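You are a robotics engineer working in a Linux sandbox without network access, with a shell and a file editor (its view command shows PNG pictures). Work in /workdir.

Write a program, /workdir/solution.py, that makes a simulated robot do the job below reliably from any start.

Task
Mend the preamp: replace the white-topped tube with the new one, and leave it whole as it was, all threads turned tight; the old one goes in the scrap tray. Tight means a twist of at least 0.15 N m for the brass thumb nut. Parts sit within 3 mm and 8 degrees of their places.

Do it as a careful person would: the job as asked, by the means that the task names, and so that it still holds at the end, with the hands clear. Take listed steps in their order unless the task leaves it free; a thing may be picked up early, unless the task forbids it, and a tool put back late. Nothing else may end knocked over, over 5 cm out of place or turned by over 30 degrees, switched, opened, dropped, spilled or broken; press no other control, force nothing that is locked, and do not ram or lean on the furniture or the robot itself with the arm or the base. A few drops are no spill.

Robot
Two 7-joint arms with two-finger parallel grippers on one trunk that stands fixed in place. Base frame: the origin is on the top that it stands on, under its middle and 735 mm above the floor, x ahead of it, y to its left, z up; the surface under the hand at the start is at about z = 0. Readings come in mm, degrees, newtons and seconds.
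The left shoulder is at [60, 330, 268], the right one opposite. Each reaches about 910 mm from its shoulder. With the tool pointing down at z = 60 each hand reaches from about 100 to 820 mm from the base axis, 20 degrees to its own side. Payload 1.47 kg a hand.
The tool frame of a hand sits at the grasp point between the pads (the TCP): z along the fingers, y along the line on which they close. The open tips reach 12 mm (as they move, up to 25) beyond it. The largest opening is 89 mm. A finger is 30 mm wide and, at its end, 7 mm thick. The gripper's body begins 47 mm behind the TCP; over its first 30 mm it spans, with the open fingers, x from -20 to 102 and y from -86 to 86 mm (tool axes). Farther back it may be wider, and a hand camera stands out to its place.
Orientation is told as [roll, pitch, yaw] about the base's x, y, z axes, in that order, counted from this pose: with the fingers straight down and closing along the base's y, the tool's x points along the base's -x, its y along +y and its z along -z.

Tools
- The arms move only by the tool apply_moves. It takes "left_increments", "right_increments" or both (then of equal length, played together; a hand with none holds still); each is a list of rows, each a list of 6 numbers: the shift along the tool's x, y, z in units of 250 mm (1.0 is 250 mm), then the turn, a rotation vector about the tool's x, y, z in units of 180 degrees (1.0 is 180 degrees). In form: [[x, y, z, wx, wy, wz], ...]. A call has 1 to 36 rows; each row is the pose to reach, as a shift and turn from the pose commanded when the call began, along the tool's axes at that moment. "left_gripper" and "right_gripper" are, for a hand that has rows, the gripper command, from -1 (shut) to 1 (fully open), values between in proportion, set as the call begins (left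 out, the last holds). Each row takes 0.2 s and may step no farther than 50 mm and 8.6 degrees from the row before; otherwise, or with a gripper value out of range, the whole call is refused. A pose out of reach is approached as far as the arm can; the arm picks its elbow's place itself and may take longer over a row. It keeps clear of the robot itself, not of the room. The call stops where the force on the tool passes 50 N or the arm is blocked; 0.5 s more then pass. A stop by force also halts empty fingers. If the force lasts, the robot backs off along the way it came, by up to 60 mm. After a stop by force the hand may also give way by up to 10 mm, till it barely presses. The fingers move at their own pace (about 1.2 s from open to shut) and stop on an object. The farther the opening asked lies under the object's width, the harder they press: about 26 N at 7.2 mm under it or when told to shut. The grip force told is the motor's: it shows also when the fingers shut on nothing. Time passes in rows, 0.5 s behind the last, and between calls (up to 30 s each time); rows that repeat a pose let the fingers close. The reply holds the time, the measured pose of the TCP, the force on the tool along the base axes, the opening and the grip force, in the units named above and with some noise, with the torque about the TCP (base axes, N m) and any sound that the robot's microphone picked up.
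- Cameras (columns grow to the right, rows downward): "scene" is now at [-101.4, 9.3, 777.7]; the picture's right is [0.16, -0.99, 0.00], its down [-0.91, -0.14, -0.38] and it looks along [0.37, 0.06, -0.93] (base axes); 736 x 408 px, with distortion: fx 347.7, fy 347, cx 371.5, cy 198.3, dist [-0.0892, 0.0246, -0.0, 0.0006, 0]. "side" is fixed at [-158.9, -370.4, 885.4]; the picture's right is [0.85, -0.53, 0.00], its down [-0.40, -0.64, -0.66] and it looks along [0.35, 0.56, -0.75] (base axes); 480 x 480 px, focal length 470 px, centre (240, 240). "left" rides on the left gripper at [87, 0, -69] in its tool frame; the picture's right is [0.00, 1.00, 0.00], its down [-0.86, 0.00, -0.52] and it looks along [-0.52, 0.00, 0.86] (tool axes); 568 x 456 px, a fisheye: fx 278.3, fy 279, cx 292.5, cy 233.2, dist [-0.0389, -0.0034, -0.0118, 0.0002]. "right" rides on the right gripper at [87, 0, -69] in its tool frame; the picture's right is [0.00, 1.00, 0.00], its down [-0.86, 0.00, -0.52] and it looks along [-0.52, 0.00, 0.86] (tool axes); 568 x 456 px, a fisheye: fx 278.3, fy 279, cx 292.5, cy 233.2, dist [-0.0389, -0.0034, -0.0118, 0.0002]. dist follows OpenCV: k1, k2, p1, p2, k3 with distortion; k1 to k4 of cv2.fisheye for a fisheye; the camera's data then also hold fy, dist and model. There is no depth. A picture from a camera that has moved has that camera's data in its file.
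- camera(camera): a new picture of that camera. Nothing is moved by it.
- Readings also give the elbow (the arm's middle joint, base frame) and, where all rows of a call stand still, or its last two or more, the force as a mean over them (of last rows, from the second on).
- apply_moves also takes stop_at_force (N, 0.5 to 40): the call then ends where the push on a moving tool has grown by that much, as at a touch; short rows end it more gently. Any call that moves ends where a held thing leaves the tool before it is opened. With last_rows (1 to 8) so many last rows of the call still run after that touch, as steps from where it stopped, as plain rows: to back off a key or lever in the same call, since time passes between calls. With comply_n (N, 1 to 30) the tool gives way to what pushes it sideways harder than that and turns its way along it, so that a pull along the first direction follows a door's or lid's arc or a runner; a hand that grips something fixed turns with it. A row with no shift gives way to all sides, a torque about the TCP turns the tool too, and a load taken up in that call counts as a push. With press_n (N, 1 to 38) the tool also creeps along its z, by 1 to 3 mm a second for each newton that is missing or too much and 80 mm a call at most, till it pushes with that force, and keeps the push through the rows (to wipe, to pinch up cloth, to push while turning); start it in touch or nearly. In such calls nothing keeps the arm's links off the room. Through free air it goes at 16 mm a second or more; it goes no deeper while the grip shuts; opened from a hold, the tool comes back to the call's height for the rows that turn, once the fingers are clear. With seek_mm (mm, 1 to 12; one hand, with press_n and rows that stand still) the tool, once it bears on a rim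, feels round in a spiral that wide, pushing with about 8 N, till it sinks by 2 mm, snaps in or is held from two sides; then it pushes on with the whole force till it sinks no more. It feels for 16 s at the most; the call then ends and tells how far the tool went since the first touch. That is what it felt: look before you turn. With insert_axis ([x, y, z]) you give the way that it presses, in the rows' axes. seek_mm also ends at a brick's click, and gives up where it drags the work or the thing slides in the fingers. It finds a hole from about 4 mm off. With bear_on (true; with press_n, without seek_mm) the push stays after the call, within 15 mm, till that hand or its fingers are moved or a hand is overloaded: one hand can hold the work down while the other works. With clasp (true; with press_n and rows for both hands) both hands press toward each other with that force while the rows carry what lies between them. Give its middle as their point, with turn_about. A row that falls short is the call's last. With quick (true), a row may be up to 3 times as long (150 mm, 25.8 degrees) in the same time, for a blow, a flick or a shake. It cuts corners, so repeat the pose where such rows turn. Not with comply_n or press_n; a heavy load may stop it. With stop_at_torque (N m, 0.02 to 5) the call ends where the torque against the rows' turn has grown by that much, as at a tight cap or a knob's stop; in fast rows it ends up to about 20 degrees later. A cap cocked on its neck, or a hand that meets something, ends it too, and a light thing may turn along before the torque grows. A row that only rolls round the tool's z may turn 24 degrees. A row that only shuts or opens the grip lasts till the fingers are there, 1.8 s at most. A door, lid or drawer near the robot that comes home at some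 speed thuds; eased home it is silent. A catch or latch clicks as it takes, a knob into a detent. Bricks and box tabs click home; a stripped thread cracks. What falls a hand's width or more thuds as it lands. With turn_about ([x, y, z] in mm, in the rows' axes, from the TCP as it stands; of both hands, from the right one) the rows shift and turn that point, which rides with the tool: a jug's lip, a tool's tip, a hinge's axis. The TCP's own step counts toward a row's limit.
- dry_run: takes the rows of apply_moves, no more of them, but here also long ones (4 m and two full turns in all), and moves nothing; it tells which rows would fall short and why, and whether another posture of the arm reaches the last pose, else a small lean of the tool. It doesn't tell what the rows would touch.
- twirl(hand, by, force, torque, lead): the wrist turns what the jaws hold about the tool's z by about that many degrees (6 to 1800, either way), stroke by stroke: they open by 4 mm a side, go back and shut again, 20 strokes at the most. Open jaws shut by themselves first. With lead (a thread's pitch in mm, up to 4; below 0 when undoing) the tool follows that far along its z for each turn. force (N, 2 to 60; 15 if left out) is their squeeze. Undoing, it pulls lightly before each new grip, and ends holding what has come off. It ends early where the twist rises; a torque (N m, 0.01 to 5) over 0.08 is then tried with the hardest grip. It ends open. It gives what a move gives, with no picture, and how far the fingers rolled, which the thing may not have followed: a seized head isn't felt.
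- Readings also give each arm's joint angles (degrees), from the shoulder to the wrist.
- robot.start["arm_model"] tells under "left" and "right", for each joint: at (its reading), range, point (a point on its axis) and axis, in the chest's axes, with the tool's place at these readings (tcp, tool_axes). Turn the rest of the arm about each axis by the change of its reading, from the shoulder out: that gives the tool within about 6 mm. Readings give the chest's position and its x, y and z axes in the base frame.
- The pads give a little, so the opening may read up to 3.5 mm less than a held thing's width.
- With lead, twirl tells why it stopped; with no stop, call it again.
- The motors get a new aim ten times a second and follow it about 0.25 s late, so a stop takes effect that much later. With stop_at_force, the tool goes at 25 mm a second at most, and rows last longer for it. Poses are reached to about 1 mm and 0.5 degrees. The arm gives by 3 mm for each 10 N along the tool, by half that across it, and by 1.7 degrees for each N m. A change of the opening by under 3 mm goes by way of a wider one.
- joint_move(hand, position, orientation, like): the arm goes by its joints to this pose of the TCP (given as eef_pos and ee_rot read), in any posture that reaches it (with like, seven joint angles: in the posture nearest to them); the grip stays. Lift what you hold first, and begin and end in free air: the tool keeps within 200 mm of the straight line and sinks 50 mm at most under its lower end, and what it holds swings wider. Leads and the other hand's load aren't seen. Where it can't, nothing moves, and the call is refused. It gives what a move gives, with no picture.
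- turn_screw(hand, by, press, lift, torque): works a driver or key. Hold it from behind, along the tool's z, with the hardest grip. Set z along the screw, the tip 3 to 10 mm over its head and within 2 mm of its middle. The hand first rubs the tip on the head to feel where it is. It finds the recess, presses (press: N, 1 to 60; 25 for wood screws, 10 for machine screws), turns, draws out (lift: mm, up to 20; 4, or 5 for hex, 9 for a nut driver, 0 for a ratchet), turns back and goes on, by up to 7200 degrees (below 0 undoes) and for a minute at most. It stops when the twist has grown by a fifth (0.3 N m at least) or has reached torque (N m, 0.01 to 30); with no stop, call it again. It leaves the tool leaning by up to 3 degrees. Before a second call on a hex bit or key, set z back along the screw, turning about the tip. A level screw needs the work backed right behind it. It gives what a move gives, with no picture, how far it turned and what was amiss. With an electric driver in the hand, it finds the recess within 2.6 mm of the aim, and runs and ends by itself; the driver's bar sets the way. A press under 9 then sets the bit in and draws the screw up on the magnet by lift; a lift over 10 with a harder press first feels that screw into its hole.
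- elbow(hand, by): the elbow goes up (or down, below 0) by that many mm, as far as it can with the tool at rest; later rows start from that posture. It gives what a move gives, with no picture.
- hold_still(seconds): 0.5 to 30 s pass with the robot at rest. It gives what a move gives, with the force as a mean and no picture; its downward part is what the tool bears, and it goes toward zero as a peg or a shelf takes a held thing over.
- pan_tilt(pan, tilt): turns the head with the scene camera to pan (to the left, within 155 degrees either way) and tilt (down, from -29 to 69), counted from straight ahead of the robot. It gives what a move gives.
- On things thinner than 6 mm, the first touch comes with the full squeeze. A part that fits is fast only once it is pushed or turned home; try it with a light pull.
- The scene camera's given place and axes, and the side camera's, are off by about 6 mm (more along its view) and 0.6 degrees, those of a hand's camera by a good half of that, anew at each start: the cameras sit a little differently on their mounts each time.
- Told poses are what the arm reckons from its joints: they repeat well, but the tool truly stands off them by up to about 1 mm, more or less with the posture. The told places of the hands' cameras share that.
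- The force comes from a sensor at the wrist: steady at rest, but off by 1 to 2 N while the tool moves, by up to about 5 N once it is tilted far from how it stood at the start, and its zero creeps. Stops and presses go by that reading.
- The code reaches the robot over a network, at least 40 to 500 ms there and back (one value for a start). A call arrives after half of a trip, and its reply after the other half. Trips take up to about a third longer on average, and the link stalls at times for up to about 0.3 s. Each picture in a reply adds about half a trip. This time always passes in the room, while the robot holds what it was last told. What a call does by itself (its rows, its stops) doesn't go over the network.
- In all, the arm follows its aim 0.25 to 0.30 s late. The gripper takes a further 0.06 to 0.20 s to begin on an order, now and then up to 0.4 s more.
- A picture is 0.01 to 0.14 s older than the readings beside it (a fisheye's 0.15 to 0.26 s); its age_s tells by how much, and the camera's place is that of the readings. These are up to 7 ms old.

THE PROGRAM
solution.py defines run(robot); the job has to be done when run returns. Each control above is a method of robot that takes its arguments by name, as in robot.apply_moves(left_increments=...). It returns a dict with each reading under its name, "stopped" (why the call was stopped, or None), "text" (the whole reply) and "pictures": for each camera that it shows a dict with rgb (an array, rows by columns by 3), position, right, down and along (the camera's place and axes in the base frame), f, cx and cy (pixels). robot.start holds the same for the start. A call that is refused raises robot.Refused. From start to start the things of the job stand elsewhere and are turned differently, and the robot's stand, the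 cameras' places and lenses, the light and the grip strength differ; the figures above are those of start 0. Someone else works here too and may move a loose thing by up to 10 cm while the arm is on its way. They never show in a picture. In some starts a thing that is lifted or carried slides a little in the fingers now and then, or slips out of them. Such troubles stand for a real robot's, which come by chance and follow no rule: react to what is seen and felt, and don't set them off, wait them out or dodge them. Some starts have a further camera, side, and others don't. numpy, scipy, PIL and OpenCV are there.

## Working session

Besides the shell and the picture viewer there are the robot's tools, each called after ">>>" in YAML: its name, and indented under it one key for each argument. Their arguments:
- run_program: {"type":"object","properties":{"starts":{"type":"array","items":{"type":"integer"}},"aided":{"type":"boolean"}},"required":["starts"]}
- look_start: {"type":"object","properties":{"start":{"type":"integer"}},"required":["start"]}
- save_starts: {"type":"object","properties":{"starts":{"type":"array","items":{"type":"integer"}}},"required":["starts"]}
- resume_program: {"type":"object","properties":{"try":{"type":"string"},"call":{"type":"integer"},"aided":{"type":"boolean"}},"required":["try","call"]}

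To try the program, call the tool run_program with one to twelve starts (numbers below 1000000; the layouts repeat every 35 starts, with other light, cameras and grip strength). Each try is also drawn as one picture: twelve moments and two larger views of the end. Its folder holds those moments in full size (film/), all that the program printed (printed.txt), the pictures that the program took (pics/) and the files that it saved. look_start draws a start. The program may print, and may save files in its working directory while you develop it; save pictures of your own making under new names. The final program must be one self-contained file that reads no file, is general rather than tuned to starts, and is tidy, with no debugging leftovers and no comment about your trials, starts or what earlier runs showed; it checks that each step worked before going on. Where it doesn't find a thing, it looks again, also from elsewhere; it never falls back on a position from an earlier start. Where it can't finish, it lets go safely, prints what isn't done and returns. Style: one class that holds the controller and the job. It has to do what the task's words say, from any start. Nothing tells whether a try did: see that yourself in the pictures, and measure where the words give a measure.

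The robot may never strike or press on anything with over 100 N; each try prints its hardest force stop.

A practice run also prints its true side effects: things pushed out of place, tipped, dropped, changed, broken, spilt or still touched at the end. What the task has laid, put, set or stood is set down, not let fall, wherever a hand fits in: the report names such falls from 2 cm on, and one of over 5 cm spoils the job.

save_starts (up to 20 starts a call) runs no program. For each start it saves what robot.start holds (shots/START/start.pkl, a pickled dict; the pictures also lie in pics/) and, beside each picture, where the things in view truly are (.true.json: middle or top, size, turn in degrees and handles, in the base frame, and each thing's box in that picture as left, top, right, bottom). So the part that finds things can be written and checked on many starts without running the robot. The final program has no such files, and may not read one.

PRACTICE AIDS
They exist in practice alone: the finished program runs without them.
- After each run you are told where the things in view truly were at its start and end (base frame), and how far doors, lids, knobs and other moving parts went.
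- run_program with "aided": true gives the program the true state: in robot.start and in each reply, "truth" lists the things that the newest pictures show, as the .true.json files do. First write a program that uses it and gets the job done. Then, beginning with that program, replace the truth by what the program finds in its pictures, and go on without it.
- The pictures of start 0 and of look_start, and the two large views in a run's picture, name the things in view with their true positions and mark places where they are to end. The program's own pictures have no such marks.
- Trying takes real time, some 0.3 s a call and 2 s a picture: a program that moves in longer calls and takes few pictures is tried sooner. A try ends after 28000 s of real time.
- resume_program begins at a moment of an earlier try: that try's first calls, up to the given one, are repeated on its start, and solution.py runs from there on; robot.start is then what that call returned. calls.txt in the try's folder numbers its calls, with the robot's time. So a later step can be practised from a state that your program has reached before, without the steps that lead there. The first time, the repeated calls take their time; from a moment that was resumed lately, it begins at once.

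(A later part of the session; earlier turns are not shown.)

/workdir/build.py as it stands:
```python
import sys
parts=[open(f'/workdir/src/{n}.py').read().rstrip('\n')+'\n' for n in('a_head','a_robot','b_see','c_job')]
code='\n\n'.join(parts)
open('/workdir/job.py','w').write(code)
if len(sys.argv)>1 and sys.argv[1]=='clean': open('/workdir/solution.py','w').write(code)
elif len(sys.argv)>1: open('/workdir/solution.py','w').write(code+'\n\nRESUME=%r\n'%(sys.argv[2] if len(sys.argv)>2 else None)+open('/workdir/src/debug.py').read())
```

>>> run_program:
  starts: [0,1,20,25,27,28,32,33]
  aided: true

```text
start 0: the program ran to its end; ended at 833 s after 385 calls; force stops 0; side effects: none; picture: runs/058_start0/film.png
truly, at the start (base frame, mm): tube cage middle [195.0, 150.0, 81.0], turned -90.0 degrees; tube middle [195.0, 176.0, 77.0], turned -90.0 degrees; tube middle [87.0, 220.0, 37.0], turned 159.0 degrees; brass thumb nut middle [195.0, 218.0, 129.0], turned -90.0 degrees; brass thumb nut middle [195.0, 82.0, 129.0], turned -90.0 degrees; white-topped tube middle [195.0, 124.0, 77.0], turned -90.0 degrees; scrap tray top [229.0, -220.0, 4.0], turned -89.0 degrees; teal band t-shirt middle [405.0, 572.0, 36.0], its own corners (two of the hem, then the upper outer ends) [[326.0, 572.0, 2.0], [398.0, 583.0, 2.0], [452.0, 479.0, 1.0], [350.0, 655.0, 1.0]], the middle of its top edge [487.0, 559.0, 5.0], 19% lying open; preamp leaflet middle [511.0, 132.0, 133.0], turned -94.0 degrees; tube preamp middle [219.0, 150.0, 72.0], turned -90.0 degrees; preamp board middle [225.0, 150.0, 12.0], turned -90.0 degrees
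truly, at the end (base frame, mm): tube cage middle [232.0, -215.0, 70.0], turned 72.0 degrees; tube middle [195.0, 176.0, 77.0], turned -90.0 degrees; tube middle [87.0, 220.0, 37.0], turned 159.0 degrees; brass thumb nut middle [236.0, -9.0, 16.0], turned -42.0 degrees; brass thumb nut middle [290.0, -9.0, 16.0], turned -45.0 degrees; white-topped tube middle [197.0, 124.0, 78.0], turned -78.0 degrees; scrap tray top [229.0, -223.0, 4.0], turned -89.0 degrees; preamp leaflet middle [511.0, 132.0, 133.0], turned -94.0 degrees; tube preamp middle [219.0, 150.0, 72.0], turned -90.0 degrees; orange band t-shirt middle [395.0, -272.0, 36.0], its own corners (two of the hem, then the upper outer ends) [[474.0, -273.0, 2.0], [402.0, -283.0, 2.0], [348.0, -180.0, 1.0], [450.0, -355.0, 1.0]], the middle of its top edge [313.0, -259.0, 5.0], 19% lying open; scrap tray middle [229.0, -223.0, 14.0], turned -89.0 degrees; preamp board middle [225.0, 150.0, 12.0], turned -90.0 degrees

start 1: the program ran to its end; ended at 892 s after 531 calls; force stops 0; side effects: preamp cage was dropped, not set down; picture: runs/058_start1/film.png
truly, at the start (base frame, mm): tube cage middle [195.0, 150.0, 81.0], turned -90.0 degrees; tube middle [195.0, 176.0, 77.0], turned -90.0 degrees; tube middle [223.0, 383.0, 46.0], turned 158.0 degrees; brass thumb nut middle [195.0, 218.0, 129.0], turned -90.0 degrees; brass thumb nut middle [195.0, 82.0, 129.0], turned -90.0 degrees; white-topped tube middle [195.0, 124.0, 77.0], turned -90.0 degrees; scrap tray top [229.0, -198.0, 4.0], turned -108.0 degrees; preamp leaflet middle [495.0, 104.0, 133.0], turned -75.0 degrees; teal band t-shirt middle [405.0, 572.0, 36.0], its own corners (two of the hem, then the upper outer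 ends) [[326.0, 572.0, 2.0], [398.0, 583.0, 2.0], [452.0, 479.0, 1.0], [350.0, 655.0, 1.0]], the middle of its top edge [487.0, 559.0, 5.0], 19% lying open; tube preamp middle [219.0, 150.0, 72.0], turned -90.0 degrees; preamp board middle [225.0, 150.0, 12.0], turned -90.0 degrees; orange band t-shirt middle [395.0, -272.0, 36.0], its own corners (two of the hem, then the upper outer ends) [[474.0, -273.0, 2.0], [402.0, -283.0, 2.0], [348.0, -180.0, 1.0], [450.0, -355.0, 1.0]], the middle of its top edge [313.0, -259.0, 5.0], 19% lying open
truly, at the end (base frame, mm): tube cage middle [224.0, -165.0, 53.0], turned 87.0 degrees; tube middle [195.0, 176.0, 77.0], turned -91.0 degrees; tube middle [223.0, 383.0, 46.0], turned 158.0 degrees; brass thumb nut middle [235.0, -8.0, 16.0], turned 138.0 degrees; brass thumb nut middle [289.0, -9.0, 16.0], turned 134.0 degrees; white-topped tube middle [195.0, 124.0, 77.0], turned -89.0 degrees; scrap tray top [225.0, -223.0, 4.0], turned -102.0 degrees; preamp leaflet middle [495.0, 104.0, 133.0], turned -75.0 degrees; tube preamp middle [219.0, 150.0, 72.0], turned -90.0 degrees; orange band t-shirt middle [395.0, -272.0, 36.0], its own corners (two of the hem, then the upper outer ends) [[474.0, -273.0, 2.0], [402.0, -283.0, 2.0], [348.0, -180.0, 1.0], [450.0, -355.0, 1.0]], the middle of its top edge [313.0, -259.0, 5.0], 19% lying open; preamp board middle [225.0, 150.0, 12.0], turned -90.0 degrees; scrap tray middle [225.0, -223.0, 14.0], turned -102.0 degrees

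start 20: the program ran to its end; ended at 513 s after 238 calls; force stops 0; side effects: none; picture: runs/058_start20/film.png
truly, at the start (base frame, mm): tube cage middle [245.0, 200.0, 81.0], turned -90.0 degrees; tube middle [245.0, 226.0, 77.0], turned -90.0 degrees; tube middle [270.0, 429.0, 46.0], turned -169.0 degrees; brass thumb nut middle [245.0, 268.0, 129.0], turned -90.0 degrees; brass thumb nut middle [245.0, 132.0, 129.0], turned -90.0 degrees; white-topped tube middle [245.0, 174.0, 77.0], turned -90.0 degrees; scrap tray top [255.0, -212.0, 4.0], turned -94.0 degrees; preamp leaflet middle [528.0, 138.0, 133.0], turned -92.0 degrees; teal band t-shirt middle [455.0, 622.0, 36.0], its own corners (two of the hem, then the upper outer ends) [[376.0, 622.0, 2.0], [448.0, 633.0, 2.0], [502.0, 529.0, 1.0], [400.0, 705.0, 1.0]], the middle of its top edge [537.0, 609.0, 5.0], 19% lying open; tube preamp middle [269.0, 200.0, 72.0], turned -90.0 degrees; preamp board middle [275.0, 200.0, 12.0], turned -90.0 degrees; orange band t-shirt middle [445.0, -222.0, 36.0], its own corners (two of the hem, then the upper outer ends) [[524.0, -223.0, 2.0], [452.0, -233.0, 2.0], [398.0, -130.0, 1.0], [500.0, -305.0, 1.0]], the middle of its top edge [363.0, -209.0, 5.0], 19% lying open
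truly, at the end (base frame, mm): tube cage middle [155.0, -36.0, 34.0], turned -60.0 degrees; tube middle [245.0, 226.0, 77.0], turned -90.0 degrees; tube middle [270.0, 429.0, 46.0], turned -169.0 degrees; brass thumb nut middle [286.0, 42.0, 16.0], turned 135.0 degrees; brass thumb nut middle [340.0, 42.0, 16.0], turned 146.0 degrees; white-topped tube middle [245.0, 174.0, 77.0], turned -90.0 degrees; scrap tray top [255.0, -212.0, 4.0], turned -94.0 degrees; preamp leaflet middle [528.0, 138.0, 133.0], turned -92.0 degrees; orange band t-shirt middle [445.0, -222.0, 36.0], its own corners (two of the hem, then the upper outer ends) [[524.0, -223.0, 2.0], [452.0, -233.0, 2.0], [398.0, -130.0, 1.0], [500.0, -305.0, 1.0]], the middle of its top edge [363.0, -209.0, 5.0], 19% lying open; scrap tray middle [255.0, -212.0, 14.0], turned -94.0 degrees; tube preamp middle [269.0, 200.0, 72.0], turned -90.0 degrees; preamp board middle [275.0, 200.0, 12.0], turned -90.0 degrees

start 25: the program ran to its end; ended at 1116 s after 618 calls; force stops 0; side effects: preamp cage was dropped, not set down; picture: runs/058_start25/film.png
truly, at the start (base frame, mm): tube cage middle [245.0, 200.0, 81.0], turned -90.0 degrees; tube middle [245.0, 226.0, 77.0], turned -90.0 degrees; tube middle [134.0, 228.0, 37.0], turned 77.0 degrees; brass thumb nut middle [245.0, 268.0, 129.0], turned -90.0 degrees; brass thumb nut middle [245.0, 132.0, 129.0], turned -90.0 degrees; white-topped tube middle [245.0, 174.0, 77.0], turned -90.0 degrees; scrap tray top [245.0, -218.0, 4.0], turned -94.0 degrees; teal band t-shirt middle [455.0, 622.0, 36.0], its own corners (two of the hem, then the upper outer ends) [[376.0, 622.0, 2.0], [448.0, 633.0, 2.0], [502.0, 529.0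, 1.0], [400.0, 705.0, 1.0]], the middle of its top edge [537.0, 609.0, 5.0], 19% lying open; preamp leaflet middle [510.0, 142.0, 133.0], turned -89.0 degrees
truly, at the end (base frame, mm): tube cage middle [245.0, 199.0, 81.0], turned -90.0 degrees; tube middle [245.0, 226.0, 77.0], turned -89.0 degrees; tube middle [134.0, 228.0, 37.0], turned 77.0 degrees; brass thumb nut middle [286.0, 42.0, 16.0], turned 135.0 degrees; brass thumb nut middle [340.0, 41.0, 16.0], turned 146.0 degrees; white-topped tube middle [245.0, 174.0, 77.0], turned -90.0 degrees; scrap tray top [245.0, -218.0, 4.0], turned -94.0 degrees; tube preamp middle [269.0, 200.0, 72.0], turned -90.0 degrees; preamp board middle [275.0, 200.0, 12.0], turned -90.0 degrees; preamp leaflet middle [510.0, 142.0, 133.0], turned -89.0 degrees

start 27: the program ran to its end; ended at 1013 s after 560 calls; force stops 0; side effects: preamp cage was dropped, not set down; picture: runs/058_start27/film.png
truly, at the start (base frame, mm): tube cage middle [245.0, 200.0, 81.0], turned -90.0 degrees; tube middle [245.0, 226.0, 77.0], turned -90.0 degrees; tube middle [283.0, 438.0, 46.0], turned 42.0 degrees; brass thumb nut middle [245.0, 268.0, 129.0], turned -90.0 degrees; brass thumb nut middle [245.0, 132.0, 129.0], turned -90.0 degrees; white-topped tube middle [245.0, 174.0, 77.0], turned -90.0 degrees; scrap tray top [259.0, -215.0, 4.0], turned -78.0 degrees; preamp leaflet middle [494.0, 110.0, 133.0], turned -87.0 degrees; teal band t-shirt middle [455.0, 622.0, 36.0], its own corners (two of the hem, then the upper outer ends) [[376.0, 622.0, 2.0], [448.0, 633.0, 2.0], [502.0, 529.0, 1.0], [400.0, 705.0, 1.0]], the middle of its top edge [537.0, 609.0, 5.0], 19% lying open; tube preamp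 middle [269.0, 200.0, 72.0], turned -90.0 degrees; preamp board middle [275.0, 200.0, 12.0], turned -90.0 degrees; orange band t-shirt middle [445.0, -222.0, 36.0], its own corners (two of the hem, then the upper outer ends) [[524.0, -223.0, 2.0], [452.0, -233.0, 2.0], [398.0, -130.0, 1.0], [500.0, -305.0, 1.0]], the middle of its top edge [363.0, -209.0, 5.0], 19% lying open
truly, at the end (base frame, mm): tube cage middle [305.0, 35.0, 69.0], turned -80.0 degrees; tube middle [245.0, 226.0, 77.0], turned -90.0 degrees; tube middle [283.0, 438.0, 46.0], turned 42.0 degrees; brass thumb nut middle [285.0, 41.0, 16.0], turned 136.0 degrees; brass thumb nut middle [340.0, 42.0, 16.0], turned 146.0 degrees; white-topped tube middle [245.0, 174.0, 77.0], turned -90.0 degrees; scrap tray top [259.0, -215.0, 4.0], turned -78.0 degrees; preamp leaflet middle [494.0, 110.0, 133.0], turned -87.0 degrees; orange band t-shirt middle [445.0, -222.0, 36.0], its own corners (two of the hem, then the upper outer ends) [[524.0, -223.0, 2.0], [452.0, -233.0, 2.0], [398.0, -130.0, 1.0], [500.0, -305.0, 1.0]], the middle of its top edge [363.0, -209.0, 5.0], 19% lying open; scrap tray middle [259.0, -215.0, 14.0], turned -78.0 degrees; tube preamp middle [269.0, 200.0, 72.0], turned -90.0 degrees; preamp board middle [275.0, 200.0, 12.0], turned -90.0 degrees

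start 28: the program ran to its end; ended at 475 s after 275 calls; force stops 0; side effects: none; picture: runs/058_start28/film.png
truly, at the start (base frame, mm): tube cage middle [245.0, 200.0, 81.0], turned -90.0 degrees; tube middle [245.0, 226.0, 77.0], turned -90.0 degrees; tube middle [267.0, 415.0, 46.0], turned 148.0 degrees; brass thumb nut middle [245.0, 268.0, 129.0], turned -90.0 degrees; brass thumb nut middle [245.0, 132.0, 129.0], turned -90.0 degrees; white-topped tube middle [245.0, 174.0, 77.0], turned -90.0 degrees; scrap tray top [278.0, -228.0, 4.0], turned -98.0 degrees; teal band t-shirt middle [455.0, 622.0, 36.0], its own corners (two of the hem, then the upper outer ends) [[376.0, 622.0, 2.0], [448.0, 633.0, 2.0], [502.0, 529.0, 1.0], [400.0, 705.0, 1.0]], the middle of its top edge [537.0, 609.0, 5.0], 19% lying open; preamp leaflet middle [505.0, 210.0, 133.0], turned -89.0 degrees; tube preamp middle [269.0, 200.0, 72.0], turned -90.0 degrees; preamp board middle [275.0, 200.0, 12.0], turned -90.0 degrees; orange band t-shirt middle [445.0, -222.0, 36.0], its own corners (two of the hem, then the upper outer ends) [[524.0, -223.0, 2.0], [452.0, -233.0, 2.0], [398.0, -130.0, 1.0], [500.0, -305.0, 1.0]], the middle of its top edge [363.0, -209.0, 5.0], 19% lying open; scrap tray middle [278.0, -228.0, 14.0], turned -98.0 degrees
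truly, at the end (base frame, mm): tube cage middle [91.0, 148.0, 42.0], turned -88.0 degrees; tube middle [245.0, 226.0, 77.0], turned -90.0 degrees; tube middle [267.0, 415.0, 46.0], turned 148.0 degrees; brass thumb nut middle [285.0, 41.0, 16.0], turned 135.0 degrees; brass thumb nut middle [339.0, 41.0, 16.0], turned 146.0 degrees; white-topped tube middle [245.0, 174.0, 77.0], turned -90.0 degrees; scrap tray top [278.0, -228.0, 4.0], turned -98.0 degrees; orange band t-shirt middle [445.0, -222.0, 36.0], its own corners (two of the hem, then the upper outer ends) [[524.0, -223.0, 2.0], [452.0, -233.0, 2.0], [398.0, -130.0, 1.0], [500.0, -305.0, 1.0]], the middle of its top edge [363.0, -209.0, 5.0], 19% lying open; preamp leaflet middle [505.0, 210.0, 133.0], turned -89.0 degrees; scrap tray middle [278.0, -228.0, 14.0], turned -98.0 degrees; tube preamp middle [269.0, 200.0, 72.0], turned -90.0 degrees; preamp board middle [275.0, 200.0, 12.0], turned -90.0 degrees

start 32: the program ran to its end; ended at 925 s after 490 calls; force stops 0; side effects: preamp cage was dropped, not set down; picture: runs/058_start32/film.png
truly, at the start (base frame, mm): tube cage middle [245.0, 200.0, 81.0], turned -90.0 degrees; tube middle [245.0, 226.0, 77.0], turned -90.0 degrees; tube middle [281.0, 451.0, 37.0], turned -77.0 degrees; brass thumb nut middle [245.0, 268.0, 129.0], turned -90.0 degrees; brass thumb nut middle [245.0, 132.0, 129.0], turned -90.0 degrees; white-topped tube middle [245.0, 174.0, 77.0], turned -90.0 degrees; scrap tray top [200.0, -239.0, 4.0], turned -109.0 degrees; teal band t-shirt middle [455.0, 622.0, 36.0], its own corners (two of the hem, then the upper outer ends) [[376.0, 622.0, 2.0], [448.0, 633.0, 2.0], [502.0, 529.0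, 1.0], [400.0, 705.0, 1.0]], the middle of its top edge [537.0, 609.0, 5.0], 19% lying open; preamp leaflet middle [554.0, 138.0, 133.0], turned -99.0 degrees; tube preamp middle [269.0, 200.0, 72.0], turned -90.0 degrees; preamp board middle [275.0, 200.0, 12.0], turned -90.0 degrees
truly, at the end (base frame, mm): tube cage middle [91.0, 128.0, 42.0], turned -96.0 degrees; tube middle [244.0, 225.0, 77.0], turned -90.0 degrees; tube middle [281.0, 451.0, 37.0], turned -77.0 degrees; brass thumb nut middle [284.0, 43.0, 16.0], turned -45.0 degrees; brass thumb nut middle [338.0, 42.0, 16.0], turned 146.0 degrees; white-topped tube middle [244.0, 173.0, 77.0], turned -90.0 degrees; scrap tray top [200.0, -239.0, 4.0], turned -109.0 degrees; preamp leaflet middle [554.0, 138.0, 133.0], turned -99.0 degrees; orange band t-shirt middle [445.0, -222.0, 36.0], its own corners (two of the hem, then the upper outer ends) [[524.0, -223.0, 2.0], [452.0, -233.0, 2.0], [398.0, -130.0, 1.0], [500.0, -305.0, 1.0]], the middle of its top edge [363.0, -209.0, 5.0], 19% lying open; tube preamp middle [268.0, 199.0, 72.0], turned -90.0 degrees; preamp board middle [275.0, 200.0, 12.0], turned -90.0 degrees; scrap tray middle [200.0, -239.0, 14.0], turned -109.0 degrees

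start 33: the program ran to its end; ended at 1187 s after 623 calls; force stops 0; side effects: preamp cage was dropped, not set down; picture: runs/058_start33/film.png
truly, at the start (base frame, mm): tube cage middle [245.0, 200.0, 81.0], turned -90.0 degrees; tube middle [245.0, 226.0, 77.0], turned -90.0 degrees; tube middle [273.0, 395.0, 46.0], turned 76.0 degrees; brass thumb nut middle [245.0, 268.0, 129.0], turned -90.0 degrees; brass thumb nut middle [245.0, 132.0, 129.0], turned -90.0 degrees; white-topped tube middle [245.0, 174.0, 77.0], turned -90.0 degrees; scrap tray top [268.0, -232.0, 4.0], turned -103.0 degrees; preamp leaflet middle [504.0, 210.0, 133.0], turned -96.0 degrees; tube preamp middle [269.0, 200.0, 72.0], turned -90.0 degrees; preamp board middle [275.0, 200.0, 12.0], turned -90.0 degrees
truly, at the end (base frame, mm): tube cage middle [245.0, 200.0, 81.0], turned -91.0 degrees; tube middle [245.0, 227.0, 77.0], turned -91.0 degrees; tube middle [273.0, 395.0, 46.0], turned 76.0 degrees; brass thumb nut middle [286.0, 43.0, 16.0], turned 135.0 degrees; brass thumb nut middle [339.0, 43.0, 16.0], turned 146.0 degrees; white-topped tube middle [245.0, 175.0, 79.0], turned -77.0 degrees; scrap tray top [268.0, -232.0, 4.0], turned -103.0 degrees; tube preamp middle [269.0, 201.0, 72.0], turned -90.0 degrees; preamp board middle [275.0, 200.0, 12.0], turned -90.0 degrees; preamp leaflet middle [504.0, 210.0, 133.0], turned -96.0 degrees
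```

```bash
cd /workdir; for s in 0 1 20 25 27 28 32 33; do echo == $s; grep '^@@\|^!!' runs/058_start$s/log.txt | grep -v slipped | cut -c1-130 | sed 's/\.0//g'; done
```

```text
== 0
@@ let go at [ -13. -193.  244.]
@@ now [([-13, -199, 51], -90, 0, [9, 93])]
@@ result off True 64 [([-15, -203, 51], -90, 0, [9, 93])]
@@ let go at [  -4. -128.  257.]
@@ now [([1, -130, 80], -86, 22, [9, 152])]
@@ result on True 107 [([0, 1, 81], -90, 0, [39, 123])]
@@ let go at [  -4. -136.  256.]
@@ now [([38, -363, 70], 72, 180, [28, 112])]
@@ result off False 29 [([38, -363, 70], 72, 180, [28, 112])]
== 1
@@ let go at [ -0. -34. 251.]
@@ now [([-3, -34, 92], -87, 13, [39, 146])]
@@ result off True 61 [([-21, -204, 60], -90, 7, [9, 112])]
@@ let go at [ -10. -129.  258.]
@@ now [([12, -132, 77], -76, 17, [12, 142])]
@@ result on True 106 [([-1, -1, 81], -90, 0, [39, 123])]
@@ let go at [ -13. -162.  251.]
@@ now [([-4, -187, 64], -102, 13, [4, 124])]
@@ result off True 61 [([-18, -199, 51], -90, 0, [9, 93])]
@@ let go at [ -0. -42. 252.]
@@ now [([1, -31, 91], -91, 7, [39, 143])]
@@ result on True 91 [([-1, -1, 81], -90, 0, [39, 123])]
@@ let go at [  -5. -100.  258.]
@@ now [([29, -315, 53], 87, 93, [0, 106])]
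@@ result off False 29 [([29, -315, 53], 87, 93, [0, 106])]
== 20
@@ let go at [  -7. -171.  250.]
@@ now [([-20, -194, 51], -69, 0, [9, 93])]
@@ now [([-90, -237, 34], -60, 98, [0, 68])]
@@ result off False 58 [([-90, -237, 34], -60, 98, [0, 68])]
== 25
@@ let go at [  -2. -136.  255.]
@@ now [([-2, -131, 77], -91, 16, [12, 141])]
@@ result off True 57 [([-13, -202, 51], -90, 0, [9, 93])]
@@ let go at [  2. -77. 255.]
@@ now [([1, -74, 95], -91, 5, [46, 145])]
@@ result on True 87 [([-0, -0, 81], -90, 0, [39, 123])]
@@ let go at [  0.   0. 218.]
@@ now [([0, -3, 90], -94, 7, [39, 141])]
@@ result off True 54 [([-15, -203, 51], -90, 0, [9, 93])]
@@ let go at [  -0. -101.  257.]
@@ now [([1, -86, 89], -91, 18, [24, 154])]
@@ result on True 82 [([0, -0, 81], -90, 0, [39, 123])]
@@ let go at [  0.   0. 239.]
@@ now [([-0, 0, 81], -90, 1, [39, 124])]
@@ result off True 54 [([-14, -202, 51], -90, 0, [9, 93])]
@@ let go at [  1. -91. 256.]
@@ now [([-0, -88, 88], -95, 18, [22, 154])]
@@ result on True 103 [([1, 0, 81], -90, 0, [39, 123])]
== 27
@@ let go at [  -9. -169.  250.]
@@ now [([-8, -190, 63], -90, 13, [4, 122])]
@@ result off True 57 [([-16, -204, 51], -90, 0, [9, 93])]
@@ let go at [  2. -59. 254.]
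@@ now [([0, -53, 112], -93, 27, [36, 187])]
@@ result on True 87 [([-1, 1, 81], -90, 0, [39, 123])]
@@ let go at [  -4. -139.  254.]
@@ now [([0, -132, 77], -91, 16, [13, 140])]
@@ result off True 56 [([-14, -203, 51], -90, 0, [9, 93])]
@@ let go at [ -11. -191.  244.]
@@ now [([-13, -192, 57], -105, 14, [9, 104])]
@@ result on True 86 [([-1, 1, 81], -90, 0, [39, 123])]
@@ let go at [  2. -60. 254.]
@@ now [([-3, -82, 90], -93, 18, [25, 156])]
@@ result off True 56 [([-15, -204, 51], -90, 0, [9, 93])]
@@ let go at [  -5. -156.  252.]
@@ now [([59, -165, 69], -80, 90, [9, 128])]
@@ result on False 36 [([59, -165, 69], -80, 90, [9, 128])]
== 28
@@ let go at [  -3. -126.  255.]
@@ now [([-3, -132, 77], -89, 16, [13, 141])]
@@ result off True 57 [([-17, -204, 51], -90, 0, [9, 93])]
@@ let go at [  -1. -104.  256.]
@@ now [([-155, -52, 42], -88, 180, [0, 84])]
@@ result on False 36 [([-155, -52, 42], -88, 180, [0, 84])]
== 32
@@ let go at [  1. -91. 256.]
@@ now [([3, -90, 88], -98, 18, [22, 154])]
@@ result off True 57 [([-15, -204, 51], -90, 0, [9, 93])]
@@ let go at [ -16. -204.  137.]
@@ now [([-16, -206, 51], -91, 0, [9, 93])]
@@ result on True 83 [([-1, -1, 81], -90, 0, [39, 123])]
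@@ let go at [  -7. -158.  251.]
@@ now [([-7, -186, 64], -93, 13, [5, 123])]
@@ result off True 55 [([-16, -204, 51], -90, 0, [9, 93])]
@@ let go at [  -5. -147.  254.]
@@ now [([-3, -126, 93], -92, 38, [9, 178])]
@@ result on True 86 [([0, -1, 81], -90, 0, [39, 123])]
@@ let go at [   0. -103.  256.]
@@ now [([-152, -71, 42], -96, 180, [0, 84])]
@@ result off False 24 [([-152, -71, 42], -96, 180, [0, 84])]
== 33
@@ let go at [  1. -91. 256.]
@@ now [([-0, -86, 89], -92, 18, [24, 155])]
@@ result off True 57 [([-15, -203, 51], -90, 0, [9, 93])]
@@ let go at [  2. -75. 255.]
@@ now [([-0, -75, 96], -92, 4, [48, 143])]
@@ result on True 87 [([-1, -1, 81], -90, 1, [39, 123])]
@@ let go at [ -12. -195.  243.]
@@ now [([-0, -200, 51], -89, 0, [9, 93])]
@@ result off True 57 [([-13, -203, 51], -90, 0, [9, 93])]
@@ let go at [ -14. -203.  120.]
@@ now [([-13, -203, 51], -91, 0, [9, 93])]
@@ result on True 85 [([-0, -0, 81], -90, 0, [39, 123])]
@@ let go at [  2. -37. 250.]
@@ now [([0, -25, 91], -95, 7, [39, 142])]
@@ result off True 72 [([-15, -202, 51], -90, 0, [9, 93])]
@@ let go at [  -6. -153.  252.]
@@ now [([-2, -132, 77], -93, 16, [13, 141])]
@@ result on True 86 [([0, -1, 81], -91, 0, [39, 123])]
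```

```bash
cd /workdir && python3 build.py clean && wc -l solution.py && awk '{ if (length($0) > m) m = length($0) } END { print m }' solution.py && python3 -m pyflakes solution.py; ls
```

```text
1809 solution.py
116
__pycache__
build.py
cg.py
crop1.py
dat.py
e1.py
e2.py
e3.py
e4.py
exp.py
exp2.py
job.py
lg.sh
lib.py
lq.sh
mont.py
nl.sh
off.py
pics
runs
sh.sh
shots
solution.py
src
src_bak026
src_bak031
src_bak033
src_bak036
src_bak039
src_bak043
src_bak045
src_bak046
src_bak056
src_endgrasp
start0
sub.py
summ.py
summ2.py
t1.py
t10.py
t11.py
t12.py
t13.py
t14.py
t15.py
t16.py
t17.py
t18.py
t19.py
t2.py
t20.py
t21.py
t22.pkl
t22.py
t23.pkl
t23.py
t24.py
t25.py
t26.py
t27.py
t28.py
t29.py
t3.py
t30.py
t31.py
t32.py
t33.py
t34.py
t35.py
t36.py
t37.pkl
t37.py
t38.py
t4.py
t5.py
t6.py
t7.py
t8.py
t9.py
v
vis.py
x_bank.py
x_cage.py
x_drop.py
x_resume.py
x_topple.py
python3.13: No module named pyflakes
```

```bash
cd /workdir && sed -n 1,420p solution.py
```

```text
"""Mends the preamp: swaps its white-topped tube for the new one and closes it up again.

Lengths are in mm and angles in degrees. A "place" is (x, y, turn) on the table. The preamp's own
axes start in the middle of its cage: u points to its back and v to its left.
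"""
import re
from collections import defaultdict
from functools import lru_cache, partial
from heapq import heappop, heappush
from itertools import islice, product, tee
from types import SimpleNamespace as Record

import cv2
import numpy as np
from scipy.ndimage import maximum_filter
from scipy.optimize import least_squares
from scipy.spatial.transform import Rotation

UP = np.array([0.0, 0.0, 1.0])
HANDS = ("right", "left")

# Heights over the table.
MAT, TRAY_FLOOR, TRAY_RIM, CHASSIS, CAGE_TOP, STUD_TOP = 9, 4, 28, 39, 123, 135
TRANSFORMER_TOP, CAPACITOR_TOP, RING_TOP = 78, 75, 23
# The preamp's parts, in its own axes.
BOARD = (-60, 120), (-240, 240)
TABLE_END = 630  # Furniture stands beyond it, to the left.
BODY = (-45, 105), (-105, 105)
TRANSFORMER = (56, 98), (19, 80)
CAPACITORS = (77, -69, 0), (77, -30, 0)
KNOBS = (-58, -45), (-82, 82)
RING_STANDS = (-15, 180, 0), (75, 180, 0)
CAGE = (-28, 28), (-83, 83)
TRAY = (-57, 57), (-42, 42)
STUD_V, SOCKET_V = 68, 26
NUTS = {"right nut": -STUD_V, "left nut": STUD_V}
CAGE_HEIGHT, HOLE_RADIUS, THREAD_TURNS, PITCH = 84, 3.3, 6, 1.0
NUT_HEIGHT, NUT_RADIUS, BOSS, BOSS_RADIUS = 13, 12.2, 4, 6.5  # The boss is the narrow underside of a nut.
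# A tube, along its axis: pins, brown base, glass, and a dome round DOME.
PINS, BASE, DOME, TUBE_LENGTH, BASE_RADIUS, GLASS_RADIUS = 11, 29.5, 60.3, 74, 14.6, 13.7
FLAT_TILT = 91.7  # from the vertical, of a tube that lies on level ground
# Where parts wait on the free end of the mat, in the board's axes.
WAITING = {"cage": (-15, -204), "new tube": (92, -215), "old tube": (92, -215),
           "left nut": (40, -158), "right nut": (94, -158)}
# A tube or a nut that is laid at this spot, with its top this way, is easy to stand up.
LYING_SPOT, TUBE_WAY, NUT_WAY = (40, -190), 235, 205
# How a nut gets back upright, by the quarter turns that it is off: the hand's lean as it takes the
# nut and its roll from there, after which the nut falls the rest of a quarter turn.
NUT_ROLLS = (), ((30, -65), (-30, 65), (15, -50), (-15, 50), (45, -65), (0, 50)), ((45, -80), (-30, 80))
# How to get at a nut in a tight spot: the hand's lean, how far beside the nut the fingers go down,
# and the share of its usual room that the hand keeps.
NUT_REACHES = sorted(product((0, 12, -12, 25, -25), (0, 5.5, -5.5, 9, -9, 12, -12), (1, 0.6, 0.3)),
                     key=lambda reach: abs(reach[0]) / 3 + reach[1] ** 2 / 10 - 14 * reach[2])
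# The same for a tube: how far the hand may bank round its length, and that share.
TUBE_REACHES = ((0,), 1), ((22, -22), 1), ((0, 22, -22), 0.4)
# How far the TCP is over the underside of what the hand holds from above.
NUT_HOLD, TUBE_HOLD, CAGE_HOLD = 27.5, 65, 83
CAGE_CARRY = STUD_TOP + 23  # the height of the cage's foot on its way
# What the opening reads with a thing between the fingers.
WIDTHS = {"nut": [(9, 27.5)], "tube": [(23, 33), (68, 77)], "cage": [(52, 60)]}
# The hand's turns against the preamp as a tube goes in (clear of the posts, with the red mark in
# view), and their costs.
FITTING_TURNS = (-52, 0), (45, 3)
# How far back from a point and how high over it the hand is held to look at it, best first.
CLOSE_UP = (90, 100), (40, 120), (140, 115), (90, 160), (0, 160), (-50, 190)
FROM_ABOVE = (20, 85), (0, 120), (-40, 130), (60, 130)
# The hands that look for a lost thing, and the points that they look at, in the board's axes.
SEARCHES = (("right", (0, 0, 138)), ("left", (0, 0, 138)), ("left", (30, 180, 70)), ("left", (0, 400, 90)),
            ("right", (30, 150, 90)), ("right", (30, -200, 70)), ("right", (-100, 0, 110)))
TIGHT = 0.28  # N m, with a margin over what is asked
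# Joint angles of an arm that is out of the way, and of one that is about to work.
PARKED = {"right": (-20, -30, 0, 120, 0, 90, 0), "left": (-168, 25, 0, 95, 0, 60, 0)}
READY = {"right": (45, -10, 0, 105, 0, 85, 0), "left": (-25, -20, 0, 105, 0, 95, 0)}
HAND_CAMERA = np.array([87.0, 0.0, -69.0])
ROW_UNITS = np.array([250, 250, 250, 180, 180, 180])
WIDE_OPEN, HOVER = 89, 70


# ---------------------------------------------------------------------------------- geometry

def unit(v):
    return v / (np.linalg.norm(v, axis=-1, keepdims=True) + 1e-9)


def heading(angle):
    a = np.radians(angle)
    return np.stack([np.cos(a), np.sin(a), np.zeros_like(a)], -1)


def bearing(v):
    return np.degrees(np.arctan2(v[1], v[0]))


def leaning(azimuth, tilt):
    """The direction that leans from the vertical by tilt toward azimuth."""
    t = np.radians(tilt)[..., None]
    return heading(azimuth) * np.sin(t) + UP * np.cos(t)


def wrapped(angle):
    return (angle + 180) % 360 - 180


def turned(axis, angle):
    return Rotation.from_rotvec(np.asarray(axis) * angle, degrees=True).as_matrix()


def turn_between(a, b):
    """The rotation vector from orientation a to b, in the axes of a."""
    return Rotation.from_matrix(a.T @ b).as_rotvec(degrees=True)


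def aligning(a, b):
    """The least rotation that takes direction a to b."""
    return turned(unit(np.cross(a, b)), np.degrees(np.arccos(np.clip(a @ b, -1, 1))))


def downward(yaw):
    """The tool's axes with the fingers straight down."""
    return turned(UP, yaw) @ np.diag([-1.0, 1.0, -1.0])


def grid(*axes):
    return np.stack(np.meshgrid(*axes, indexing="ij"), -1).astype(float)


def placed(place, points):
    """Points given in a thing's own axes, for one place of it or for many."""
    place, points = np.asarray(place, float)[..., None, :], np.asarray(points, float)
    c, s = np.cos(np.radians(place[..., 2])), np.sin(np.radians(place[..., 2]))
    u, v, z = points[..., 0], points[..., 1], points[..., 2]
    return np.stack([place[..., 0] + c * u - s * v, place[..., 1] + s * u + c * v, z + 0 * c], -1)


def rim(shape, z, spacing=10):
    """Points round a rectangle, and their outward normals."""
    points, normals = [], []
    for k in (0, 1):
        low, high = shape[1 - k]
        for t in np.linspace(low + 5, high - 5, int((high - low) / spacing) + 1):
            for side, sign in zip(shape[k], (-1, 1)):
                points.append((side, t, z) if k == 0 else (t, side, z))
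                normals.append((sign, 0, 0) if k == 0 else (0, sign, 0))
    return np.array(points, float), np.array(normals, float)


def block(place, u, v, z, corner=0):
    """An upright box with rounded corners."""
    middle = placed(place, [[np.mean(u), np.mean(v), np.mean(z)]])[0]
    return Record(middle=middle, axes=turned(UP, place[2]), corner=corner, top=z[1],
                  half=np.ptp([u, v, z], axis=1) / 2)


def post(point, radius, z):
    return block((point[0], point[1], 0), (-radius, radius), (-radius, radius), z, radius)


def outside(a, b):
    """The signed distance from a shape, given the distances along two of its axes."""
    return np.hypot(np.maximum(a, 0), np.maximum(b, 0)) + np.minimum(np.maximum(a, b), 0)


def beside(solid, points):
    """The signed distance of points from a solid, as seen from above."""
    d = np.abs((points - solid.middle) @ solid.axes) - solid.half + solid.corner
    return outside(d[..., 0], d[..., 1]) - solid.corner


def distance(solid, points):
    return outside(beside(solid, points), np.abs(points[..., 2] - solid.middle[2]) - solid.half[2])


def hidden(solids, eye, points):
    """Which points the solids hide from the eye."""
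    covered, span = np.zeros(points.shape[:-1], bool), np.vstack([eye, points.reshape(-1, 3)]).T.copy()
    low, high = span.min(1), span.max(1)
    for solid in solids:
        if (np.abs(solid.middle - (low + high) / 2) > (high - low) / 2 + np.abs(solid.axes) @ solid.half).any():
            continue
        start, way = (eye - solid.middle) @ solid.axes, (points - eye) @ solid.axes + 1e-9
        half = solid.half - np.array([0.2, 0.2, 0]) * solid.corner
        a, b = (-half - start) / way, (half - start) / way
        covered |= np.minimum(a, b).max(-1).clip(0) < np.maximum(a, b).min(-1).clip(None, 1)
    return covered


def shell(x, y, z, far_y=None, spacing=7):
    """Points on a box whose width may change from y at z[0] to far_y at z[1]."""
    far_y = far_y or y
    counts = [int(abs(b - a) / spacing) + 2 for a, b in (x, far_y, z)]
    s = grid(*[np.linspace(0, 1, n) for n in counts]).reshape(-1, 3)
    a, b, c = s[((s == 0) | (s == 1)).any(1)].T
    across = (1 - c) * (y[0] + b * (y[1] - y[0])) + c * (far_y[0] + b * (far_y[1] - far_y[0]))
    return np.c_[x[0] + a * (x[1] - x[0]), across, z[0] + c * (z[1] - z[0])]


def circle(axis, step):
    """Directions all round an axis, or round each of many."""
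    a = unit(np.cross(axis, [0.6, 0.8, 0.01]))
    return heading(np.arange(0.0, 360, step))[:, :2] @ np.stack([a, np.cross(axis, a)], -2)


def nut_shape(centre, axis):
    return np.vstack([centre + axis * t * NUT_HEIGHT + NUT_RADIUS * circle(axis, 45) for t in (-0.5, 0.5)])


def tube_shape(centre, axis):
    profile = ((0, 9), (PINS, 15), (BASE, 15), (45, 14), (DOME, 14), (TUBE_LENGTH, 3))
    return np.vstack([centre + axis * (t - TUBE_LENGTH / 2) + r * circle(axis, 45) for t, r in profile])


def chassis_solids(place):
    """The row of knobs, the preamp's body and what is fixed on top of it."""
    return ([block(place, *KNOBS, (MAT, 34)), block(place, *BODY, (MAT, CHASSIS)),
             block(place, *TRANSFORMER, (CHASSIS, TRANSFORMER_TOP))]
            + [post(can, 12, (CHASSIS, CAPACITOR_TOP)) for can in placed(place, CAPACITORS)])


def tube_solid(tube):
    level = np.hypot(*tube.axis[:2])
    length, height = 15 + 22 * level, 15 + 22 * abs(tube.axis[2])
    return block((*tube.centre[:2], bearing(tube.axis)), (-length, length), (-15, 15),
                 (tube.centre[2] - height, tube.centre[2] + height), 15)


def climb(score, start, span, rounds=5, steps=2):
    """Finds the best of a score over ever finer grids; the score takes many tries at once."""
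    best, span = np.array(start, float), np.array(span, float)
    moves = grid(*[np.linspace(-1, 1, 2 * steps + 1) if s else [0] for s in span])
    for _ in range(rounds):
        tries = best + moves.reshape(-1, len(span)) * span
        values = np.concatenate([score(tries[i:i + 4000]) for i in range(0, len(tries), 4000)])
        best, span = tries[np.argmax(values)], span / 2
    return best, values.max()


def peaks(values, count):
    """Flat indices of the highest local peaks of a map."""
    values = values.astype(np.float32)
    top = (values >= cv2.dilate(values, np.ones((7, 7), np.uint8))) & (values > 0)
    return sorted(np.flatnonzero(top), key=lambda i: -values.flat[i])[:count]


# ---------------------------------------------------------------------------------- hand and arm

def pose(position, tool, opening=WIDE_OPEN, cost=0.0):
    """A pose of the hand; where there is a choice, those of low cost come first."""
    return Record(position=np.array(position, float), tool=tool, opening=opening, cost=cost)


def shifted(goal, step):
    return pose(goal.position + step, goal.tool, goal.opening, goal.cost)


def raised(goal, height):
    return shifted(goal, UP * height)


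def between(a, b, share):
    return pose(a.position + (b.position - a.position) * share,
                a.tool @ turned(turn_between(a.tool, b.tool), share))


def tip_reach(opening):
    return float(np.interp(opening, [12, 25, 35, 50, 70, 89], [25, 24.8, 24.2, 22.3, 18.4, 11.8]))


def hand_shape(opening):
    """The hand's convex parts in the tool's axes: (fingers, the rest, what its camera can't see)."""
    tip, pad = tip_reach(opening), opening / 2
    finger = [shell((-15, 15), (pad, pad + 7), (tip, tip - 12)),
              shell((-15, 15), (pad, pad + 13), (tip - 12, tip - 42))]
    knuckle = [shell((-18, 18), (pad, pad + 14), (tip - 42, tip - 72), (pad - 5, pad + 43), 10),
               shell((-18, 18), (pad - 5, pad + 48), (tip - 72, tip - 90), spacing=12)]
    body = [shell((-22, 38), (-52, 52), (-47, -160), spacing=14)]
    behind = [shell((68, 112), (-15, 15), (-66, -106), spacing=12),
              shell((38, 68), (-15, 15), (-85, -130), spacing=15),
              shell((-58, -22), (-30, 30), (-88, -127), spacing=14)]
    return (finger + [part * [1, -1, 1] for part in finger],
            knuckle + [part * [1, -1, 1] for part in knuckle] + body, behind)


@lru_cache(None)
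def hand_points(opening):
    """Points on the hand, and the room that each of them needs."""
    fingers, body, behind = hand_shape(opening)
    fingers, rest = np.vstack(fingers), np.vstack(body + behind)
    return np.vstack([fingers, rest]), np.repeat([2, 7], [len(fingers), len(rest)])


def hand_room(goal, solids, load=None, share=1):
    """How much more than this share of their usual room the hand and its load have at a pose."""
    points, needs = hand_points(round(goal.opening))
    over_table = (goal.position[2] + points @ goal.tool[2] - needs)[needs > 2].min()
    needs = needs * share
    if load is not None:
        points, needs = np.vstack([points, load]), np.r_[needs, np.full(len(load), 6)]
    points = goal.position + points @ goal.tool.T
    near = [solid for solid in solids if beside(solid, goal.position) < 220]
    return min([over_table] + [(distance(solid, points) - needs).min() for solid in near])


def arm_at(model, angles):
    """The arm's joints and its tool's pose at these joint angles."""
    angles = np.array(angles, float)
    turn, shift, joints, axes = np.eye(3), model.chest, [], []
    steps = turned(model.axis, (angles - model.at)[:, None])
    for point, axis, step in zip(model.point, model.axis, steps):
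        joints.append(turn @ point + shift)
        axes.append(turn @ axis)
        turn = turn @ step
        shift = joints[-1] - turn @ point
    arm = pose(turn @ model.tcp + shift, turn @ model.tool_axes.T)
    arm.angles, arm.joints, arm.axes = angles, np.array(joints), np.array(axes)
    return arm


def posture(model, goal):
    """The arm as near to a pose as it gets with its elbow up; "fits" tells if it gets there."""
    upright = np.array([0, 0, 0.02, 0, 0, 0])

    def misses(angles):
        arm = arm_at(model, np.r_[angles, 0])
        return np.r_[arm.position - goal.position, 200 * (arm.tool - goal.tool)[:, 2], upright @ angles]

    def slopes(angles):
        arm = arm_at(model, np.r_[angles, 0])
        motion = np.c_[np.cross(arm.axes, arm.position - arm.joints),
                       200 * np.cross(arm.axes, arm.tool[:, 2])]
        return np.vstack([np.radians(motion[:6]).T, upright])

    low, high = np.array([[-130, -85, -42, 25, -110, 15], [130, 90, 42, 180, 110, 165]])
    swing = bearing(goal.position - 200 * goal.tool[:, 2] - model.point[0]) * model.axis[0, 2]
    start = np.clip([swing, -10, 0, 110, 0, 80], low + 1, high - 1)
    best = least_squares(misses, start, slopes, (low, high), ftol=1e-3, max_nfev=40)
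    arm = arm_at(model, np.r_[best.x, 0])
    roll = turn_between(arm.tool, goal.tool)[2] * np.sign(arm.axes[6] @ arm.tool[:, 2])
    arm = arm_at(model, np.r_[best.x, roll])
    arm.fits = np.linalg.norm(best.fun[:6]) < 1.5 and abs(roll) < 165
    return arm


def arm_room(arm, solids):
    """How much room the forearm and the wrist have."""
    bends = [arm.joints[3], arm.joints[5], arm.position - 247 * arm.tool[:, 2],
             arm.position - 170 * arm.tool[:, 2]]
    spine = np.vstack([np.linspace(a, b, 5)[1:] for a, b in zip(bends, bends[1:])])
    others = [solid for solid in solids if beside(solid, arm.joints[0]) > 0]  # all but its own stand
    return min([spine[:, 2].min() - MAT] + [distance(solid, spine).min() for solid in others]) - 55


def tube_grasps(tube, bank):
    """Ways to take a tube between the fingers, sorted into kinds by how it would sit in the hand."""
    if tube.tilt == 0:
        choices = [(yaw, 53, 45, 0) for yaw in range(0, 360, 15)]
    else:
        choices = [(bearing(tube.axis) + flip + skew, along, opening, cost + (48 - along) / 7)
                   for flip in (0, 180) for along in (48, 36, 28, 20)
                   for skew, opening, cost in ((0, 54, 0), (0, 42, 2), (0, 36, 5), (12, 46, 5), (-12, 46, 5))]
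    kinds, banked = defaultdict(list), turned(tube.axis, bank)
    for yaw, along, opening, cost in choices:
        for lean in (-15, 0, 15) if bank else range(-60, 61, 15):
            tool = banked @ downward(yaw) @ turned((0, 1, 0), lean)
            fingers = tool[:, 2]
            position = tube.centre + tube.axis * (along - TUBE_LENGTH / 2) - 12 * fingers
            grasp = pose(position, tool, opening, cost + (lean / 15) ** 2 / 2 + abs(lean) / 10)
            grasps = kinds[(along, *np.round(tube.axis @ tool, 1)[::2])]
            if tube.tilt <= 65:
                grasps.append(grasp)
                continue
            # The fingers' corners reach only so deep under the middle of a lying tube.
            corner, up = np.abs(tool[2]) @ (15, 25, 12.8), banked[:, 2] / banked[2, 2]
            for depth, extra in ((10.5, 0), (4, 6), (-1.5, 20))[:1 if bank else 3 if abs(lean) <= 15 else 2]:
                grasps.append(pose(position + up * (corner - depth), tool, opening, grasp.cost + extra))
    return list(kinds.values())


def end_grasps(tube):
    """Ways to take a lying tube by its two ends, for where the fingers have no room beside it."""
    grasps = []
    for side, lean, aside in product((90, -90), (0, 10, -10, 18, -18), (0, 7, -7)):
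        tool = downward(bearing(tube.axis) + side) @ turned((0, 1, 0), lean)
        corner = 15 * abs(tool[2, 0]) - aside * tool[2, 0]
        offset = aside, 0, 10.5 - corner - tip_reach(TUBE_LENGTH)
        grasps.append(pose(tube.centre + tool @ offset, tool, WIDE_OPEN, 30 + abs(lean) / 2 + abs(aside)))
    return grasps


def carried(name, points, grasp, righting=np.eye(3), lying=False):
    """A thing in the hand: its outline in the tool's axes, and the tool's axes to put it down with."""
    return Record(name=name, points=(points - grasp.position) @ grasp.tool, resting=righting @ grasp.tool,
                  lying=lying)


def nut_grasps(nut, lean, roll, aside):
    """Ways to put the fingers round a nut, at a lean from which a roll turns it toward upright."""
    way, rim_, faces = bearing(nut.axis), (40, 34, 30), (26, 20)
    if nut.tilt % 180 == 0:
        choices = [(yaw, rim_, 0) for yaw in range(0, 360, 15)]
    elif roll:
        choices = [(way + 180 * (roll > 0), rim_, 0)]
    else:
        choices = [(way + turn + skew, faces if turn % 180 else rim_, abs(skew))
                   for turn in range(0, 360, 90 if abs(nut.tilt - 90) < 25 else 180) for skew in (0, -16, 16)]
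    offset = lean / 4.5, 0, NUT_HEIGHT / 2 - NUT_HOLD - min(abs(lean) / 6, 3.3)
    tools = [(downward(yaw) @ turned((0, 1, 0), lean), -aside * heading(yaw), openings, cost)
             for yaw, openings, cost in choices]
    return [pose(nut.centre + step + tool @ offset, tool, opening, cost + 6 * k)
            for tool, step, openings, cost in tools for k, opening in enumerate(openings)]


def nut_load(name, nut, grasp, roll):
    """A nut in a grasp; unless it is upright after the roll, it is to lie where it can be rolled on."""
    righting, lying = turned(grasp.tool[:, 1], roll), nut.tilt - abs(roll) > 55
    if lying:
        righting = turned(UP, NUT_WAY - bearing(righting @ nut.axis)) @ righting
    return carried(name, nut_shape(nut.centre, nut.axis), grasp, righting, lying)


def tube_load(name, tube, grasp, lying=False):
```

```bash
cd /workdir && python3 - <<'E'
import ast,re,collections
s=open('solution.py').read()
t=ast.parse(s)
defs=set()
for n in ast.walk(t):
    if isinstance(n,(ast.FunctionDef,ast.ClassDef)): defs.add(n.name)
for n in t.body:
    if isinstance(n,ast.Assign):
        for x in ast.walk(n):
            if isinstance(x,ast.Name) and isinstance(x.ctx,ast.Store): defs.add(x.id)
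    if isinstance(n,(ast.Import,ast.ImportFrom)):
        for a in n.names: defs.add(a.asname or a.name)
for d in sorted(defs):
    if len(re.findall(r'\b'+re.escape(d)+r'\b',s))<2: print('unused',d)
# unused locals / args
for f in ast.walk(t):
    if isinstance(f,ast.FunctionDef):
        st={x.id for x in ast.walk(f) if isinstance(x,ast.Name) and isinstance(x.ctx,ast.Store)}|{a.arg for a in f.args.args}
        ld={x.id for x in ast.walk(f) if isinstance(x,ast.Name) and isinstance(x.ctx,ast.Load)}
        u=[x for x in st-ld if x not in('_','self')]
        if u: print(f.name,u)
# undefined globals
import builtins,symtable
tab=symtable.symtable(s,'s','exec')
g={x.get_name() for x in tab.get_symbols() if x.is_assigned() or x.is_imported() or x.is_namespace()}
def walk(tb):
    for x in tb.get_symbols():
        if x.is_global() and x.is_referenced() and x.get_name() not in g and not hasattr(builtins,x.get_name()): print('undefined',tb.get_name(),x.get_name())
    for c in tb.get_children(): walk(c)
walk(tab)
print([n.name for n in t.body if isinstance(n,ast.ClassDef)])
E
grep -n -i "open(\|truth\|debug\|imwrite\|pickle\|start [0-9]" solution.py; cp -r src src_bak059
```

```text
unused __init__
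['PreampRepair']
```

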